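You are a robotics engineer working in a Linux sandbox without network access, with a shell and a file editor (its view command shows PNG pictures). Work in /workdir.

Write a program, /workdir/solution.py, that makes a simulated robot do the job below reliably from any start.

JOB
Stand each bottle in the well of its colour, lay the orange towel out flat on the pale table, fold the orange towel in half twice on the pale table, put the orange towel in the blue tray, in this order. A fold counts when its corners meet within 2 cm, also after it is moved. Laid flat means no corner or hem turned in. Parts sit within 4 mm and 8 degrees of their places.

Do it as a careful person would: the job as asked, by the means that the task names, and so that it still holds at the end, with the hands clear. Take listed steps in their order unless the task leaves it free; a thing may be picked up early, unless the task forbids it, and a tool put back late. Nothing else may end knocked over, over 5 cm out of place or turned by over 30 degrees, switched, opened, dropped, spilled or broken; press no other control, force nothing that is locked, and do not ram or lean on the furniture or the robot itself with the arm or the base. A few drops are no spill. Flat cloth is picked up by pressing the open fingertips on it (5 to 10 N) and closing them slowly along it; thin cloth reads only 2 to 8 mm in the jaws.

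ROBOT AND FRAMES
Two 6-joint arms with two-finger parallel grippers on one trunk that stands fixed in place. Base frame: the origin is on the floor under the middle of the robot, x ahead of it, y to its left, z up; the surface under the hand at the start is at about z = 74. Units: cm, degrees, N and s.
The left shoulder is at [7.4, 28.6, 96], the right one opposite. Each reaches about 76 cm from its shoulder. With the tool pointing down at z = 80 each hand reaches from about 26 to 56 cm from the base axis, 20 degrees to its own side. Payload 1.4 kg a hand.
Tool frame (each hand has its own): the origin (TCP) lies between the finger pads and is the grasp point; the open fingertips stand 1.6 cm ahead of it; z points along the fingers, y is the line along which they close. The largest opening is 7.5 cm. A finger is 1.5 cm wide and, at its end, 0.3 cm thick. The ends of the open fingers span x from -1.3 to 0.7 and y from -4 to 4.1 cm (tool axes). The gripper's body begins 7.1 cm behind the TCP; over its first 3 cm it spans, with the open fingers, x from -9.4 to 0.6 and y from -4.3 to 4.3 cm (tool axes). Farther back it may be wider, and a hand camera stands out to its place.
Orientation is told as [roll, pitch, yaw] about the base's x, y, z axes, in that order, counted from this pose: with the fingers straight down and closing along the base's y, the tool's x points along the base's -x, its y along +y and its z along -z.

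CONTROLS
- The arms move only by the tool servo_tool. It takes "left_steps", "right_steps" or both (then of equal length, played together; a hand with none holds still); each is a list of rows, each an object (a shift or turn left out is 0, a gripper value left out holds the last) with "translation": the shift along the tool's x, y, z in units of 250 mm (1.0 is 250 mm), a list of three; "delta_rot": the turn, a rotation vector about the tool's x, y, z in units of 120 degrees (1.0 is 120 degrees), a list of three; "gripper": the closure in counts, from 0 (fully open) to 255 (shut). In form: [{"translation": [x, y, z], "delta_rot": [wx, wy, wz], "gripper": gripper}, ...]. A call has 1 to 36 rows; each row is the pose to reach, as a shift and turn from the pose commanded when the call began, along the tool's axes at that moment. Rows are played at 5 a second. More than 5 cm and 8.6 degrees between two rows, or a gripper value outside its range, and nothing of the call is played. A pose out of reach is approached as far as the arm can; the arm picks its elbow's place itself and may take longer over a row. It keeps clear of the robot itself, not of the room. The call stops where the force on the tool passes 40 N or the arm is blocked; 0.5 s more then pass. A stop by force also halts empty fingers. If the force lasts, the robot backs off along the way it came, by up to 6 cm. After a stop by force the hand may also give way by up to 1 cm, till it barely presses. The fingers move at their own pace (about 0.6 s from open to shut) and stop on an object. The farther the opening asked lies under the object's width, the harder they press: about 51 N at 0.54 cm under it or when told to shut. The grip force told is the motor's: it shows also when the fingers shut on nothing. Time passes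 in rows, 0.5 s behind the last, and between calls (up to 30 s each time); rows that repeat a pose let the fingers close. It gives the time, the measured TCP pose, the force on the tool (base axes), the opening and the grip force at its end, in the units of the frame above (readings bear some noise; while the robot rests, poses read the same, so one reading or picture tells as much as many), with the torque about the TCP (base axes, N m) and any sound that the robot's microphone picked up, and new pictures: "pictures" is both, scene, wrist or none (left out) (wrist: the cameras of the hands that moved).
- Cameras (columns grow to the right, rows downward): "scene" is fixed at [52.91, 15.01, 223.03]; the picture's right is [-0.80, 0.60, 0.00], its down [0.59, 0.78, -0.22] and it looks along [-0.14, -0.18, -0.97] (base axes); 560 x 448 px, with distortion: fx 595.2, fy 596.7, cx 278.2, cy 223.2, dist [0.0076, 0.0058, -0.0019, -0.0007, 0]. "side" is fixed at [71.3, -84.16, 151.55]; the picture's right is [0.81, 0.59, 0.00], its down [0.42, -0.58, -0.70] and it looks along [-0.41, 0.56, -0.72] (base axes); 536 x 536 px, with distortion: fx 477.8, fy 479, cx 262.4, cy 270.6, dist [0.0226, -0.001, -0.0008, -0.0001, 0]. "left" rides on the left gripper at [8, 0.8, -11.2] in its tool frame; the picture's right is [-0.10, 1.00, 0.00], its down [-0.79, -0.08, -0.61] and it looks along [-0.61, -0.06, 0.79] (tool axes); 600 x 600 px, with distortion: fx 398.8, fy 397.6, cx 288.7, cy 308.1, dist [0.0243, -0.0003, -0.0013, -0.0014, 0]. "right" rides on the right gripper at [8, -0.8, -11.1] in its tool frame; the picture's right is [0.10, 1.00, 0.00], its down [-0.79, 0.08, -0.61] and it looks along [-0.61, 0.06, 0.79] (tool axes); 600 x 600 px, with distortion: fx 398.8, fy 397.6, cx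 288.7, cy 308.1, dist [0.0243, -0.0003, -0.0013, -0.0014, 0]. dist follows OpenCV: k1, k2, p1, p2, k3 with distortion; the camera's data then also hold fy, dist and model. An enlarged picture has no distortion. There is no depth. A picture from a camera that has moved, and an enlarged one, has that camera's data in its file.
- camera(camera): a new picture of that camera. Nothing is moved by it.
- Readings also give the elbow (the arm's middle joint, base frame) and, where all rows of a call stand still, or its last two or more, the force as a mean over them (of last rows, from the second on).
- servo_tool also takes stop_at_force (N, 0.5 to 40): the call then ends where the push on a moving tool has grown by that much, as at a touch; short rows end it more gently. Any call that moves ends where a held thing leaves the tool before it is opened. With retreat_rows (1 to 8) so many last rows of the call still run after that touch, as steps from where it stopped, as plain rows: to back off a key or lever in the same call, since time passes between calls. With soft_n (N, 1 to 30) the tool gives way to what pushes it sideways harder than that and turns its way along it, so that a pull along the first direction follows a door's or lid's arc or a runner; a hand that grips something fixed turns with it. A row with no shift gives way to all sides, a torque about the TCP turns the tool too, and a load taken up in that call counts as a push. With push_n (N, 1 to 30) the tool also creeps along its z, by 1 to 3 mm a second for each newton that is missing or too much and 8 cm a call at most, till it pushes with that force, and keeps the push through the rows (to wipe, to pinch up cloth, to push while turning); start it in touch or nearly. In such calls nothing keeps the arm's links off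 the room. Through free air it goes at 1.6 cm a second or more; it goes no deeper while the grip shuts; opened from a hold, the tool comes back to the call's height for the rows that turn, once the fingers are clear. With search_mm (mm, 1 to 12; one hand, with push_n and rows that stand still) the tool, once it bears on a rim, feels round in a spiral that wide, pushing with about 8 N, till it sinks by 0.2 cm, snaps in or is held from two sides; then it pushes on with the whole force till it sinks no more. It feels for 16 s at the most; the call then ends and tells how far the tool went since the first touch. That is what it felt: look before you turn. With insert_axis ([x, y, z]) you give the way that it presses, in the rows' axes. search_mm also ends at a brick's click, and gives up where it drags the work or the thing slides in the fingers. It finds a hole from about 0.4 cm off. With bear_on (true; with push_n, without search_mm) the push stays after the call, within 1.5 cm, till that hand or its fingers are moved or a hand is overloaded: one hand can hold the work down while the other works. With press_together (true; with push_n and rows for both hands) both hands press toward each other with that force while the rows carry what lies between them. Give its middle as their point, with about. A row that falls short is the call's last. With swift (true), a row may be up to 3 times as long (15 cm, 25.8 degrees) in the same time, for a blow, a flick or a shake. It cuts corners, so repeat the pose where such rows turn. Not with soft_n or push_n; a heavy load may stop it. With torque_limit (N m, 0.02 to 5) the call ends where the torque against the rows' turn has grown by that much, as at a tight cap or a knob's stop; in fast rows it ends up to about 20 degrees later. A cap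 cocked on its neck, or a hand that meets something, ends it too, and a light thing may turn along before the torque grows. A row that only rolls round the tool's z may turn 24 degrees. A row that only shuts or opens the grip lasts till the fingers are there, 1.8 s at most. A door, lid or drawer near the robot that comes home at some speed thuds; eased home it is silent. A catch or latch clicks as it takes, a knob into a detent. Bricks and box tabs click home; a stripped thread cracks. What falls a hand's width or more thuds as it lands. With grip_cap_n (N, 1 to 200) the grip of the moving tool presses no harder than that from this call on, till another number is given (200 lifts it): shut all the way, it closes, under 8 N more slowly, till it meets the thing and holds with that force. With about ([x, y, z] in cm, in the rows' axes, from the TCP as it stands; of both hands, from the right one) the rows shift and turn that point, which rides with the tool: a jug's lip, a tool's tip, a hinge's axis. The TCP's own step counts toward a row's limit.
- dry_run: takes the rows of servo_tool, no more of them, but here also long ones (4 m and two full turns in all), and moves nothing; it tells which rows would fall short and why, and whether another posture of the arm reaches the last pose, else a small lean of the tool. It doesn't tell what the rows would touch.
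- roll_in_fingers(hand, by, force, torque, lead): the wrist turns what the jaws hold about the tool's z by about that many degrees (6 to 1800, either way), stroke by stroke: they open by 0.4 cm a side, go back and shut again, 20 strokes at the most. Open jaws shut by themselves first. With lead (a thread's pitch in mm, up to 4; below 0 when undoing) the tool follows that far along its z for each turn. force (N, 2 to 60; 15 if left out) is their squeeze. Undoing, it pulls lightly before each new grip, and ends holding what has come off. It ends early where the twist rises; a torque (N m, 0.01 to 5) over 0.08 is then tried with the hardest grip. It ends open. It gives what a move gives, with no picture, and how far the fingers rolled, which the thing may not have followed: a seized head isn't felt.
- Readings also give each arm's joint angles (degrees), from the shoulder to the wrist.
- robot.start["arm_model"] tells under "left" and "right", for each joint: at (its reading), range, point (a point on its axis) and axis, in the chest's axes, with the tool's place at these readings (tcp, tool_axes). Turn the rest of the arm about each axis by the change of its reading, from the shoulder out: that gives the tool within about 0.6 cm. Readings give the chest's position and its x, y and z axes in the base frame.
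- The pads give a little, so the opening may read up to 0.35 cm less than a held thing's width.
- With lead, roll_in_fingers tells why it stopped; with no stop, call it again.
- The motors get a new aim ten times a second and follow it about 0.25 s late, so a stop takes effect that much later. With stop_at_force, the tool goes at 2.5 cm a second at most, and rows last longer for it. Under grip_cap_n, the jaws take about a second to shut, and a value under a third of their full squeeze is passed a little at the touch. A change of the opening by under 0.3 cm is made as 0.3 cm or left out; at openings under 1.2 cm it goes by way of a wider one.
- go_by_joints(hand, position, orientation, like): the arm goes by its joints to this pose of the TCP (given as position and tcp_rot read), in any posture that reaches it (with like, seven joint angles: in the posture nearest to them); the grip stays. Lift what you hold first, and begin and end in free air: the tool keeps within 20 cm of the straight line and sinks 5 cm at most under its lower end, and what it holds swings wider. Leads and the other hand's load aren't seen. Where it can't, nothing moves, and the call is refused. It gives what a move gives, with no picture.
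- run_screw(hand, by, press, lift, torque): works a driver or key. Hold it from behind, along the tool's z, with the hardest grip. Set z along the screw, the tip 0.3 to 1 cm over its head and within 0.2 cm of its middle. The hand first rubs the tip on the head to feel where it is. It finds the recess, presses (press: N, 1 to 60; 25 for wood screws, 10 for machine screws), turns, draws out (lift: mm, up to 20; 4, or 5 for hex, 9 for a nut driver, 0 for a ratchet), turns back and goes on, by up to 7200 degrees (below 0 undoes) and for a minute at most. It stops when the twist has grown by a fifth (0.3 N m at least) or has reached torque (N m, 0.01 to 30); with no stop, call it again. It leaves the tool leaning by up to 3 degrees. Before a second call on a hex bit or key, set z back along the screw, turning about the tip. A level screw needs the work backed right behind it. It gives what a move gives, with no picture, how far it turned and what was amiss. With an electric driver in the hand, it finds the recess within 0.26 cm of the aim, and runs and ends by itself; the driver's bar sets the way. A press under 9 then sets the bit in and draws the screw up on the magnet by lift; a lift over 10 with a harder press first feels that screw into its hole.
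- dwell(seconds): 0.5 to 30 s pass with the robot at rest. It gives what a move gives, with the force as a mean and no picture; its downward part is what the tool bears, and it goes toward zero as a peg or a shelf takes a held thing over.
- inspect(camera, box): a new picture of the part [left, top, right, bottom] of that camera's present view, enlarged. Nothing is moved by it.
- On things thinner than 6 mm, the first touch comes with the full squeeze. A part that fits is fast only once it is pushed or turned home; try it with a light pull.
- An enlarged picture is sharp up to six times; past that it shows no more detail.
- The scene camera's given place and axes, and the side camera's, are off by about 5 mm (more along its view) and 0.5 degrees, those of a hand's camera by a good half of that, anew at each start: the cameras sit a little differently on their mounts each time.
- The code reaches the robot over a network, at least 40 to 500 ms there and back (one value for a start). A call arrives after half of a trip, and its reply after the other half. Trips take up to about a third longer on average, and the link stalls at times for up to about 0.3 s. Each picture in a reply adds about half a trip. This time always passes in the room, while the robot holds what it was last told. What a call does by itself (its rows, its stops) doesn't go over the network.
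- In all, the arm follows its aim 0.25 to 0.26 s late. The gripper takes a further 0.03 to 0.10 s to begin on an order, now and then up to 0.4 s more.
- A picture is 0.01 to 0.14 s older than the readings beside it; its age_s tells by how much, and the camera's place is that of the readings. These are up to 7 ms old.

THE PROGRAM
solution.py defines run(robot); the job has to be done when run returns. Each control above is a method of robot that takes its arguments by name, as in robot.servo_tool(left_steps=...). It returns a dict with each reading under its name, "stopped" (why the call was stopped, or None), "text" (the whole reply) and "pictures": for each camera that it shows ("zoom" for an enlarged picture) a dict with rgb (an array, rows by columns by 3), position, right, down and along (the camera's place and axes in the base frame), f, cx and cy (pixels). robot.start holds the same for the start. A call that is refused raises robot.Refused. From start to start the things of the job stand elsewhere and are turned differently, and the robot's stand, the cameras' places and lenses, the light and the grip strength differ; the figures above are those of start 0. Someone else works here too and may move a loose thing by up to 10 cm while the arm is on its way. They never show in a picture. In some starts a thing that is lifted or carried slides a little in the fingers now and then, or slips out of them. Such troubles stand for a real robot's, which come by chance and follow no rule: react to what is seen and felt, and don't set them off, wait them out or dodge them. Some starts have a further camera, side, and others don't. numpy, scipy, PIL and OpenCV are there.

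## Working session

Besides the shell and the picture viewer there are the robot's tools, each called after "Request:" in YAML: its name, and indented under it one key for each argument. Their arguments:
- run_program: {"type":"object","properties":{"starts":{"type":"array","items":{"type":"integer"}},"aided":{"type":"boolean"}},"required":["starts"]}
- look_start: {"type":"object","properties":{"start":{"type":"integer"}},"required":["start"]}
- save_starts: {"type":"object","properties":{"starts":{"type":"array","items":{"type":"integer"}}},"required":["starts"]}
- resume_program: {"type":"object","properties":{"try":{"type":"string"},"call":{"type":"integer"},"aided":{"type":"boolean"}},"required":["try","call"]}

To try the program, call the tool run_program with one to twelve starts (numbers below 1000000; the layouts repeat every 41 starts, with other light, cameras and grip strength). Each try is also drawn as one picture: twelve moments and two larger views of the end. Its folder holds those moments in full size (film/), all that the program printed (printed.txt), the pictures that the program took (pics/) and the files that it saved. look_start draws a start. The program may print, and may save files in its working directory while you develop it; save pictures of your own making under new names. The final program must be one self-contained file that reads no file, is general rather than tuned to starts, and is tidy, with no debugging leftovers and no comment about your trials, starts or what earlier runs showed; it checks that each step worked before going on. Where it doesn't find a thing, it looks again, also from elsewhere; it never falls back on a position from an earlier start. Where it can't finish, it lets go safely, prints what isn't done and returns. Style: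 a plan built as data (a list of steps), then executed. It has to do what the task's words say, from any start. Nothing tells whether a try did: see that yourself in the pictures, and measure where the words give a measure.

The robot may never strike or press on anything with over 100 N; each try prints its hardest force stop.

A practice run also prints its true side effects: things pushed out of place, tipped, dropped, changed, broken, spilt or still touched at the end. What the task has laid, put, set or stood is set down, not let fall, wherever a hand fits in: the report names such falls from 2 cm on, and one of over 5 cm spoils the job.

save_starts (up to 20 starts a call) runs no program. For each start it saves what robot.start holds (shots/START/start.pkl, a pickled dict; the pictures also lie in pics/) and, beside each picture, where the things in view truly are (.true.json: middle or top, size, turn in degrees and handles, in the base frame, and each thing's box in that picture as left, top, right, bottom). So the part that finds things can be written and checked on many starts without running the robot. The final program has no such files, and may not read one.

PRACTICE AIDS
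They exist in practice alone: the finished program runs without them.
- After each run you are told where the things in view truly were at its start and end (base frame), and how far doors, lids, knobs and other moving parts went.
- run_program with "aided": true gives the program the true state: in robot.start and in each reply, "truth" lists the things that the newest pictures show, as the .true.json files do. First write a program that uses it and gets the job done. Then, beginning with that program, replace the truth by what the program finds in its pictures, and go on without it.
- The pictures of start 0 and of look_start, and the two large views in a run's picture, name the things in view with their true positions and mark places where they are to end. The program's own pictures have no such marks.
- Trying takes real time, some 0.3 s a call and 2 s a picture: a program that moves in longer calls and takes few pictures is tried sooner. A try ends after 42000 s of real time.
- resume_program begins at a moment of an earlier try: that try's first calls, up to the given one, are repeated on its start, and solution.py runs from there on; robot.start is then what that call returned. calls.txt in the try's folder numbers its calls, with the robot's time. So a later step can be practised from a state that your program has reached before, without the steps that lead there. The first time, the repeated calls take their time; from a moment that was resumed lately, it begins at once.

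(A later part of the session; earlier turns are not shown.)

View /workdir/viz/a.jpg

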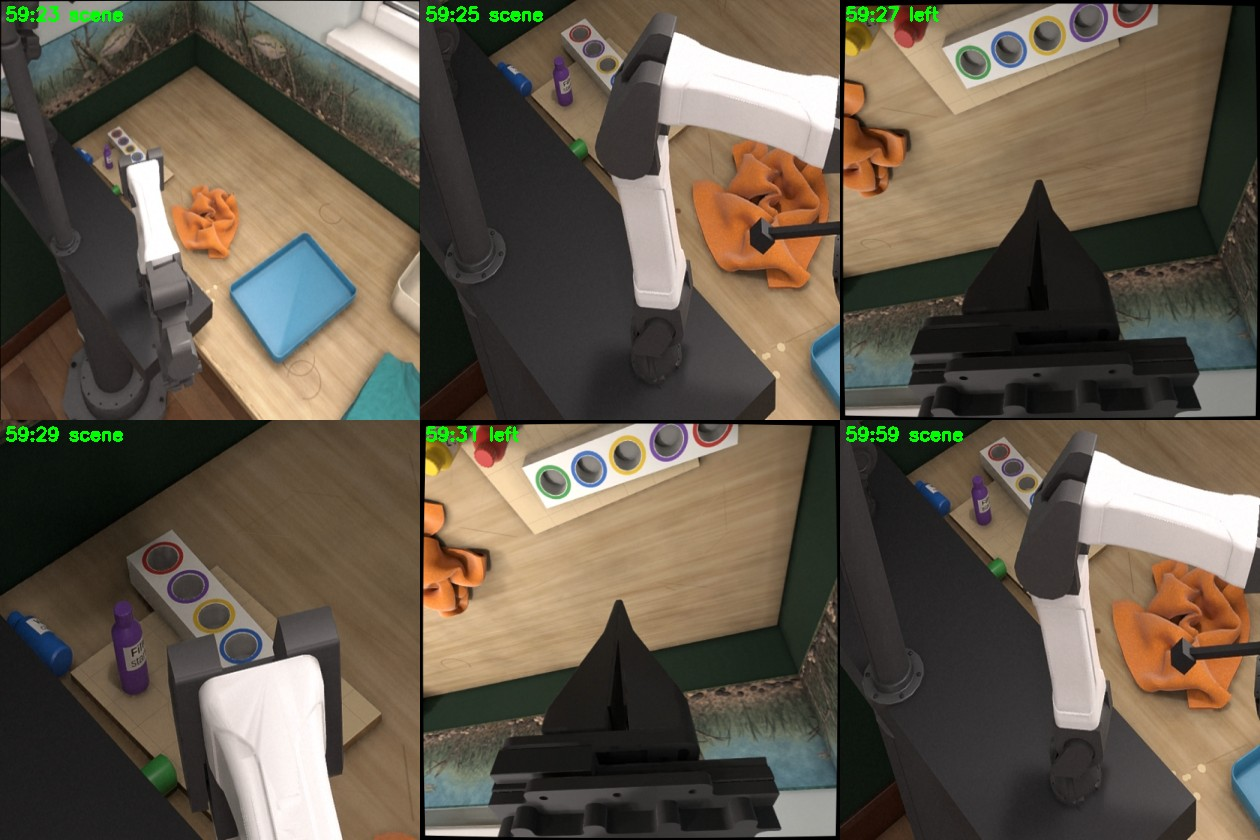

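```bash
cd /workdir && cat > dev/s9.py <<'E'
import sys; sys.path.insert(0,'/workdir/dev')
import sol
from sol import *
from v import views
V={v.n:v for v in views('089_start59')}
for n in (23,57,62):
    w=find_wall(V[n]);print('wall',w.p,bearing(w.R[:,0]))
h=find_holder(V[61]);b=find_board(V[59],h);print('holder',h.pose.p,'board',b.p,bearing(b.R[:,0]))
b=find_board(V[61],h);print('board',b.p,bearing(b.R[:,0]))
eye=V[23].pose.p
pts=Grid((18,0),(45,40),3).points(78).reshape(-1,3)
for q in RESTING['right']+[(-6,-55,135,-60,0,0),(-45,40,65,60,0,0),(-30,40,60,60,0,0),(-20,45,55,60,0,0),(-10,40,60,60,0,0),(-50,-40,125,-40,0,0)]:
    p=forward('right',q);print(q,p.p,p.R[:,2],skeleton('right',np.array(q,float))[0],hidden_by('right',p,eye,pts).mean())
E
python3 dev/s9.py; sed -n 1,140p src/p1_base.py | grep -n "TRAVEL_Z\|LIMITS\|RANGE\|FOREARM" 
```

```text
wall [22. 45. 74.] 1.0
wall [22. 45. 74.] 1.0
wall [22. 45. 74.] 1.0
holder [35.2  23.37 77.7 ] board [31.69 17.63 74.  ] 88.89065237953285
board [50.82 29.08 74.  ] 91.89065237953285
(-50, -3, 103, 70, 0, 0) [ 22.47 -49.63  99.59] [ 0.11 -0.13 -0.98] [  6.4  -30.47 122.36] 0.5079365079365079
(-90, -3, 103, 70, 0, 0) [  6.   -55.63  99.59] [ 0.   -0.17 -0.98] [  6.   -30.62 122.36] 0.47619047619047616
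(-115, -3, 103, 70, 0, 0) [ -4.83 -53.23  99.59] [-0.07 -0.16 -0.98] [  5.74 -30.56 122.36] 0.4444444444444444
(-6, -55, 135, -60, 0, 0) [ 21.73 -31.65 142.38] [ 0.34 -0.04  0.94] [-13.52 -27.95 111.14] 0.6746031746031746
(-45, 40, 65, 60, 0, 0) [ 38.64 -62.64  91.33] [ 0.18 -0.18 -0.97] [ 19.41 -43.41 116.22] 0.0
(-30, 40, 60, 60, 0, 0) [ 47.76 -54.11  93.79] [ 0.3  -0.17 -0.94] [ 22.43 -39.48 116.22] 0.0
(-20, 45, 55, 60, 0, 0) [ 52.91 -47.07  92.24] [ 0.32 -0.12 -0.94] [ 25.42 -37.07 114.67] 0.0
(-10, 40, 60, 60, 0, 0) [ 53.49 -38.37  93.79] [ 0.34 -0.06 -0.94] [ 24.68 -33.29 116.22] 0.031746031746031744
(-50, -40, 125, -40, 0, 0) [ 24.65 -52.23 138.22] [ 0.45 -0.54  0.71] [ -3.62 -18.53 116.22] 0.6190476190476191
26:UPPER_ARM, FOREARM, FOREARM_BEND, WRIST_LINK = 26.4, 25.224, 13.76, 7.4
27:JOINT_RANGE = np.array([[-140, 140], [-88, 118], [20, 175], [-88, 88], [-88, 88], [-118, 118]])
32:TRAVEL_Z = 88.0
```

```bash
cd /workdir && sed -n 140,345p src/p1_base.py; sed -n 369,521p src/p1_base.py
```

```text
def skeleton(hand, q):
    """The elbow, the forearm's end, the wrist's motor and the tool's pose at joint angles q."""
    pitch = q[..., 1] + q[..., 2] + q[..., 3] - 180
    out = heading(q[..., 0])

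    def link(length, degrees):
        a = np.radians(degrees)[..., None]
        return length * (np.sin(a) * out + np.cos(a) * UP)

    elbow = shoulder(hand) + 2 * out + link(UPPER_ARM, q[..., 1])
    end = elbow + link(FOREARM, q[..., 1] + q[..., 2] - FOREARM_BEND)
    wrist = end - link(WRIST_LINK, pitch)
    R = (turn_by(q[..., :1] * UP) @ turn_by(np.multiply.outer(pitch, [0, 1, 0]))
         @ turn_by(q[..., 4:5] * [1, 0, 0]) @ turn_by(q[..., 5:] * UP) @ FINGERS_DOWN)
    return elbow, end, wrist + link(6.3, pitch + 90), Pose(wrist - R @ WRIST, R)


def forward(hand, q):
    return skeleton(hand, np.asarray(q, float))[3]


def inverse(hand, pose):
    """Joint angles for a pose; one that is too far away gives a straight elbow."""
    w = pose.p + pose.R @ WRIST - shoulder(hand)
    swing = bearing(w)
    M = turn_by(-swing[..., None] * UP) @ pose.R @ FINGERS_DOWN
    pitch = np.arctan2(M[..., 0, 2], M[..., 2, 2])
    tilt = -np.arcsin(np.clip(M[..., 1, 2], -1, 1))
    roll = np.arctan2(M[..., 1, 0], M[..., 1, 1])
    r = norm(w[..., :2]) + WRIST_LINK * np.sin(pitch) - 2
    z = w[..., 2] + WRIST_LINK * np.cos(pitch)
    cosine = (r * r + z * z - UPPER_ARM ** 2 - FOREARM ** 2) / (2 * UPPER_ARM * FOREARM)
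    bend = np.arccos(np.clip(cosine, -1, 1))
    lift = np.arctan2(r, z) - np.arctan2(FOREARM * np.sin(bend), UPPER_ARM + FOREARM * np.cos(bend))
    bend = bend + np.radians(FOREARM_BEND)
    return np.degrees(np.stack(
        [np.radians(swing), lift, bend, np.pi + pitch - lift - bend, tilt, roll], -1))


def joint_slack(q):
    """Degrees left before the first joint comes to its end; below 0 is out of reach."""
    return np.minimum(np.minimum(q - JOINT_RANGE[:, 0], JOINT_RANGE[:, 1] - q).min(-1),
                      WRIST_OVER_ELBOW + q[..., 2] - q[..., 3])


def joint_errors(q, errors):
    """True minus read joint angles: six zero offsets, and the sag of four joints."""
    lift, fore, pitch, tilt = np.radians(
        [q[..., 1], q[..., 1] + q[..., 2] - FOREARM_BEND, q[..., 1:4].sum(-1) - 180, q[..., 4]])
    lever = np.sin(fore) - 0.35 * np.sin(pitch)
    load = np.stack([0 * lift, (np.sin(lift) + lever) / 2, lever, -np.sin(pitch),
                     -np.sin(tilt) * np.cos(pitch), 0 * lift], -1)
    return errors[:6] + load * np.r_[0, errors[6:10], 0]


# Six joint offsets, four sags, and the shift and turn of the hand camera on its mount.
USUAL_ERRORS = np.r_[np.zeros(6), 0, 0.45, 0.55, 0.13, np.zeros(6)]
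ERROR_SPREAD = np.r_[1.2, 0.7, 0.9, 2, 2, 2, [0.25] * 4, [0.22] * 3, [0.25] * 3]


class Arm:
    """One arm: converts between true poses and those that its motors read and are told."""

    def __init__(self, hand, reading):
        self.hand = hand
        self.errors, self.joints = USUAL_ERRORS, None
        self.take(reading)
        self.told = self.read
        view = View.of(reading["pictures"][hand])
        self.mount = Pose(local(self.read, view.pose.p), self.read.R.T @ view.pose.R)
        self.camera = View(view.rgb, view.K, self.mount)

    def take(self, reading):
        self.read = Pose(np.array(reading[self.hand + "_position"], float),
                         turn("xyz", reading[self.hand + "_tcp_rot"]) @ FINGERS_DOWN)
        self.joints = reading.get(self.hand + "_joint angles", self.joints)
        self.opening = reading[self.hand + "_grip_width"]
        self.force = np.array(reading[self.hand + "_force"], float)

    def truly(self, pose, errors=None):
        q = inverse(self.hand, pose)
        return forward(self.hand, q + joint_errors(q, self.errors if errors is None else errors))

    def joints_for(self, pose):
        q = inverse(self.hand, pose)
        return q - joint_errors(q, self.errors)

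    def slack(self, pose):
        return joint_slack(self.joints_for(pose))

    def command(self, pose):
        """The pose to tell the motors so that the tool truly comes to this one, or nearest."""
        q = self.joints_for(pose)
        bend = max(0, SAFE_ELBOW - q[2], (q[3] - q[2] - WRIST_OVER_ELBOW) / 1.5)
        q[1:4] += [-bend / 2, bend, -bend / 2]
        return forward(self.hand, np.clip(q, *(JOINT_RANGE + [0.3, -0.3]).T))

    def camera_pose(self, read, errors):
        tool = self.truly(read, errors)
        return Pose(tool.p + tool.R @ (self.mount.p + errors[10:13]),
                    tool.R @ turn_by(errors[13:16]) @ self.mount.R)

    @property
    def pose(self):
        return self.truly(self.read)

    @property
    def aim(self):
        return self.truly(self.told)

    @property
    def tip(self):
        return placed(self.pose, FINGERTIP)

    def between(self, a, b, fractions):
        """Poses on the way from a to b: straight where the joints allow it."""
        t = np.asarray(fractions)[:, None]
        line = a.p + t * (b.p - a.p)
        straight = Pose(line, a.R @ turn_by(t * turn_vector(a.R.T @ b.R)))
        qa, qb = inverse(self.hand, a), inverse(self.hand, b)
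        swung = forward(self.hand, qa + t * (qb - qa))
        least = min(0.2, joint_slack(qa), joint_slack(qb)) - 0.1
        for way in (straight, Pose(line, swung.R)):
            if joint_slack(inverse(self.hand, way)).min() >= least:
                return way
        return swung


# ---------------------------------------------------------------- pictures

class Grid:
    """A level raster: its rows run along x and its columns along y."""

    def __init__(self, low, high, step):
        self.low, self.step = np.array(low[:2], float), step
        self.shape = tuple(np.ceil((np.array(high[:2]) - self.low) / step).astype(int))

    @classmethod
    def around(cls, centre, radius, step):
        return cls(np.asarray(centre) - radius, np.asarray(centre) + radius, step)

    def point(self, cells, z=TABLE_Z):
        return at_height(self.low + self.step * np.asarray(cells, float), z)

    def points(self, z=TABLE_Z):
        return self.point(np.moveaxis(np.indices(self.shape), 0, -1), z)

    def corners(self, z=TABLE_Z):
        return self.point(np.array([[0, 0], [0, 1], [1, 1], [1, 0]]) * self.shape, z)

    def pixel(self, points):
        return ((np.asarray(points)[..., :2] - self.low) / self.step)[..., ::-1]


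class View:
    """A picture freed of distortion, with the pose of its camera."""

    def __init__(self, rgb, K, pose):
        self.rgb, self.K, self.pose = rgb, K, pose
        self.balance = np.ones(3)

    @classmethod
    def of(cls, picture):
        K = np.array([[picture["f"], 0, picture["cx"]],
                      [0, picture.get("fy", picture["f"]), picture["cy"]], [0, 0, 1]], float)
        rgb = np.ascontiguousarray(picture["rgb"], np.uint8)
        if picture.get("dist") is not None:
            rgb = cv2.undistort(rgb, K, np.array(picture["dist"], float))
        axes = np.array([picture[k] for k in ("right", "down", "along")], float).T
        return cls(rgb, K, Pose(np.array(picture["position"], float), axes))

    def pixel(self, points):
        seen = local(self.pose, np.asarray(points, float)) @ self.K.T
        return seen[..., :2] / np.maximum(seen[..., 2:], 1e-3)

    def ray(self, pixels):
        return at_height(pixels, 1) @ np.linalg.inv(self.K).T @ self.pose.R.T

    def point(self, pixels, z):
        ray = self.ray(pixels)
        return self.pose.p + ray * (z - self.pose.p[2]) / np.minimum(ray[..., 2:], -1e-3)

    def table_points(self):
        return self.point(np.indices(self.rgb.shape[1::-1]).T, TABLE_Z)

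    def shows(self, points, border=0):
        px = self.pixel(points)
        return np.all((px >= border) & (px < np.array(self.rgb.shape[1::-1]) - 1 - border), -1)

    def from_above(self, image, grid, z=TABLE_Z):
        """The image, as it falls on a grid at height z."""
        H = self.K @ self.pose.R.T @ np.c_[[0, grid.step, 0], [grid.step, 0, 0],
                                           grid.point([0, 0], z) - self.pose.p]
        flat = cv2.warpPerspective(image, H, grid.shape[::-1],
                                   flags=cv2.INTER_LINEAR | cv2.WARP_INVERSE_MAP)
        rows, columns = np.ogrid[:grid.shape[0], :grid.shape[1]]
        flat[H[2, 0] * columns + H[2, 1] * rows + H[2, 2] < 1] = 0
        return flat


def sample(image, pixels):
    pixels = np.asarray(pixels, np.float32)
    flat = pixels.reshape(-1, pixels.shape[-2] if pixels.ndim > 1 else 1, 2)
    values = cv2.remap(np.asarray(image, np.float32), flat, None, cv2.INTER_LINEAR)
    return values.reshape(pixels.shape[:-1] + image.shape[2:])

# ---------------------------------------------------------------- the robot

OUT_OF_REACH = "out of reach"


class Rig:
    """The robot's controls in terms of true poses and calibrated views."""

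    def __init__(self, robot):
        self.robot = robot
        self.arms = {hand: Arm(hand, robot.start) for hand in HANDS}
        self.scene = View.of(robot.start["pictures"]["scene"])
        self.balance = {camera: np.ones(3) for camera in ("scene", *HANDS)}
        # How often in a row the robot has declined a pose that the arm model allows.
        self.declined = 0

    def call(self, control, **arguments):
        try:
            reply = getattr(self.robot, control)(**arguments)
        except self.robot.Refused as refusal:
            raise Trouble(f"{control} was refused: {refusal}") from None
        for arm in self.arms.values():
            if arm.hand + "_position" in reply:
                arm.take(reply)
        return reply

    def look(self, points):
        """An enlarged scene picture that takes in these points."""
        px = self.scene.pixel(points)
        size = np.array(self.scene.rgb.shape[1::-1])
        span = size * np.clip((np.ptp(px, axis=0) / size).max(), 1 / 6, 1)
        corner = np.clip((px.min(0) + px.max(0) - span) / 2, 0, size - span)
        if span[0] > 0.9 * size[0]:
            picture = self.call("camera", camera="scene")["pictures"]["scene"]
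        else:
            box = [int(v) for v in (*corner, *(corner + span))]
            picture = self.call("inspect", camera="scene", box=box)["pictures"]["zoom"]
        view = View.of(picture)
        view.pose, view.balance = self.scene.pose, self.balance["scene"]
        dbg_view(self, view, "scene")  #dbg
        return view

    def look_around(self, centre, radius):
        return self.look(centre + circle(radius))

    def hand_view(self, hand):
        view = View.of(self.call("camera", camera=hand)["pictures"][hand])
        arm = self.arms[hand]
        view.pose, view.balance = arm.camera_pose(arm.read, arm.errors), self.balance[hand]
        dbg_view(self, view, hand)  #dbg
        return view

    def commands(self, ways, speed):
        """For each hand, the poses to tell it row by row so that it passes its waypoints."""
        rows = {hand: [] for hand in ways}
        now = {hand: self.arms[hand].told for hand in ways}

        def told(hand, goal, count):
            arm = self.arms[hand]
            return arm.between(now[hand], arm.command(goal), np.linspace(0, 1, count + 1))

        def excess(leg):
            angles = norm(turn_vector(leg.R[:-1].transpose(0, 2, 1) @ leg.R[1:]))
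            return max(norm(np.diff(leg.p, axis=0)).max() / min(speed / 5, 4.8), angles.max() / 8.3)

        for goals in zip(*ways.values()):
            count = 12
            for attempt in range(6):
                legs = [told(hand, goal, count) for hand, goal in zip(ways, goals)]
                worst = max(map(excess, legs))
                if attempt and worst <= 1:
                    break
                count = max(1, int(np.ceil(count * worst)))
            for hand, leg in zip(ways, legs):
                rows[hand] += [Pose(p, R) for p, R in zip(leg.p[1:], leg.R[1:])]
                now[hand] = rows[hand][-1]
        return rows

    def steps(self, hand, poses, openings=None):
        origin = self.arms[hand].told
        steps = [{"translation": (local(origin, pose.p) / 25).tolist(),
                  "delta_rot": (turn_vector(origin.R.T @ pose.R) / 120).tolist()} for pose in poses]
        for step, opening in zip(steps, [] if openings is None else openings):
            step["gripper"] = int(round(255 * np.clip(1 - opening / FULL_OPENING, 0, 1)))
        return steps

    def move(self, ways, speed=23.0, opening=None, rest=0, loaded=False, **options):
        """Lead hands through their waypoints together; gives the reason if that was cut short.

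        opening is one width for all rows, or a list of widths for the first rows.
        loaded tells that the hands press or pull, and so may rest away from their aim.
        """
        rows = self.commands(ways, speed)
        count = max(len(next(iter(rows.values()))), np.size(opening)) + rest
        rows = {hand: poses + poses[-1:] * (count - len(poses)) for hand, poses in rows.items()}
        if opening is not None:
            opening = np.pad(np.atleast_1d(opening), (0, count), "edge")
        for first in range(0, count, 36):
            part = slice(first, first + 36)
            widths = None if opening is None else opening[part]
            steps = {hand + "_steps": self.steps(hand, rows[hand][part], widths) for hand in rows}
            reply = self.call("servo_tool", **steps, **options)
            stopped = OUT_OF_REACH if OUT_OF_REACH in reply["text"] else reply["stopped"]
            for hand in rows:
                arm, goal = self.arms[hand], rows[hand][part][-1]
                if norm(arm.read.p - goal.p) > 1.5 and not (stopped or loaded or options):
                    self.call("dwell", seconds=0.8)
                dbg_move(self, hand, goal, reply, options)  #dbg
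                missed = (norm(arm.read.p - goal.p) > 0.45
                          or norm(turn_vector(goal.R.T @ arm.read.R)) > 1.5)
                unturned = norm(turn_vector(goal.R.T @ arm.told.R)) < 1
                if stopped or "push_n" in options or missed and not loaded:
                    arm.told = Pose(arm.read.p, goal.R if options and unturned else arm.read.R)
                else:
                    arm.told = goal
            if stopped:
                return stopped
        return None

    def travel(self, ways, **options):
        """A move that has to run to its end."""
        stopped = self.move(ways, **options)
        if stopped:
            raise Trouble(stopped)

    def go(self, hand, *poses, **options):
        self.travel({hand: poses}, **options)

    def settle(self, hand, goal, tolerance):
        """Make up for what friction and sag leave between a hand and its goal, short of a touch."""
        arm = self.arms[hand]
        for _ in range(4):
            miss, twist = goal.p - arm.pose.p, turn_vector(goal.R @ arm.pose.R.T)
            there = norm(miss * [1, 1, 0.5]) < tolerance and norm(twist) < 12 * tolerance
            if there or miss[2] < -0.25 and arm.force[2] > 5:
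                break
            self.go(hand, Pose(arm.aim.p + 0.8 * miss, turn_by(0.6 * twist) @ arm.aim.R))

    def set_jaws(self, hands, opening, **options):
        return self.move({hand: [self.arms[hand].aim] for hand in hands}, opening=opening,
                         **options)

    def bend_elbow(self, hand):
        """Bring back an elbow that has snapped through, and the hand with it, up and inward."""
        arm = self.arms[hand]
        goal = arm.command(shifted(arm.pose, 9 * UP + 7 * unit((shoulder(hand) - arm.read.p) * [1, 1, 0])))
        angles = Rotation.from_matrix(goal.R @ FINGERS_DOWN).as_euler("xyz", degrees=True)
        with contextlib.suppress(Trouble):
            self.call("go_by_joints", hand=hand, position=goal.p.tolist(), orientation=angles.tolist(),
                      like=[*arm.joints[:3], 60, *arm.joints[4:]])
        arm.told = arm.read
```

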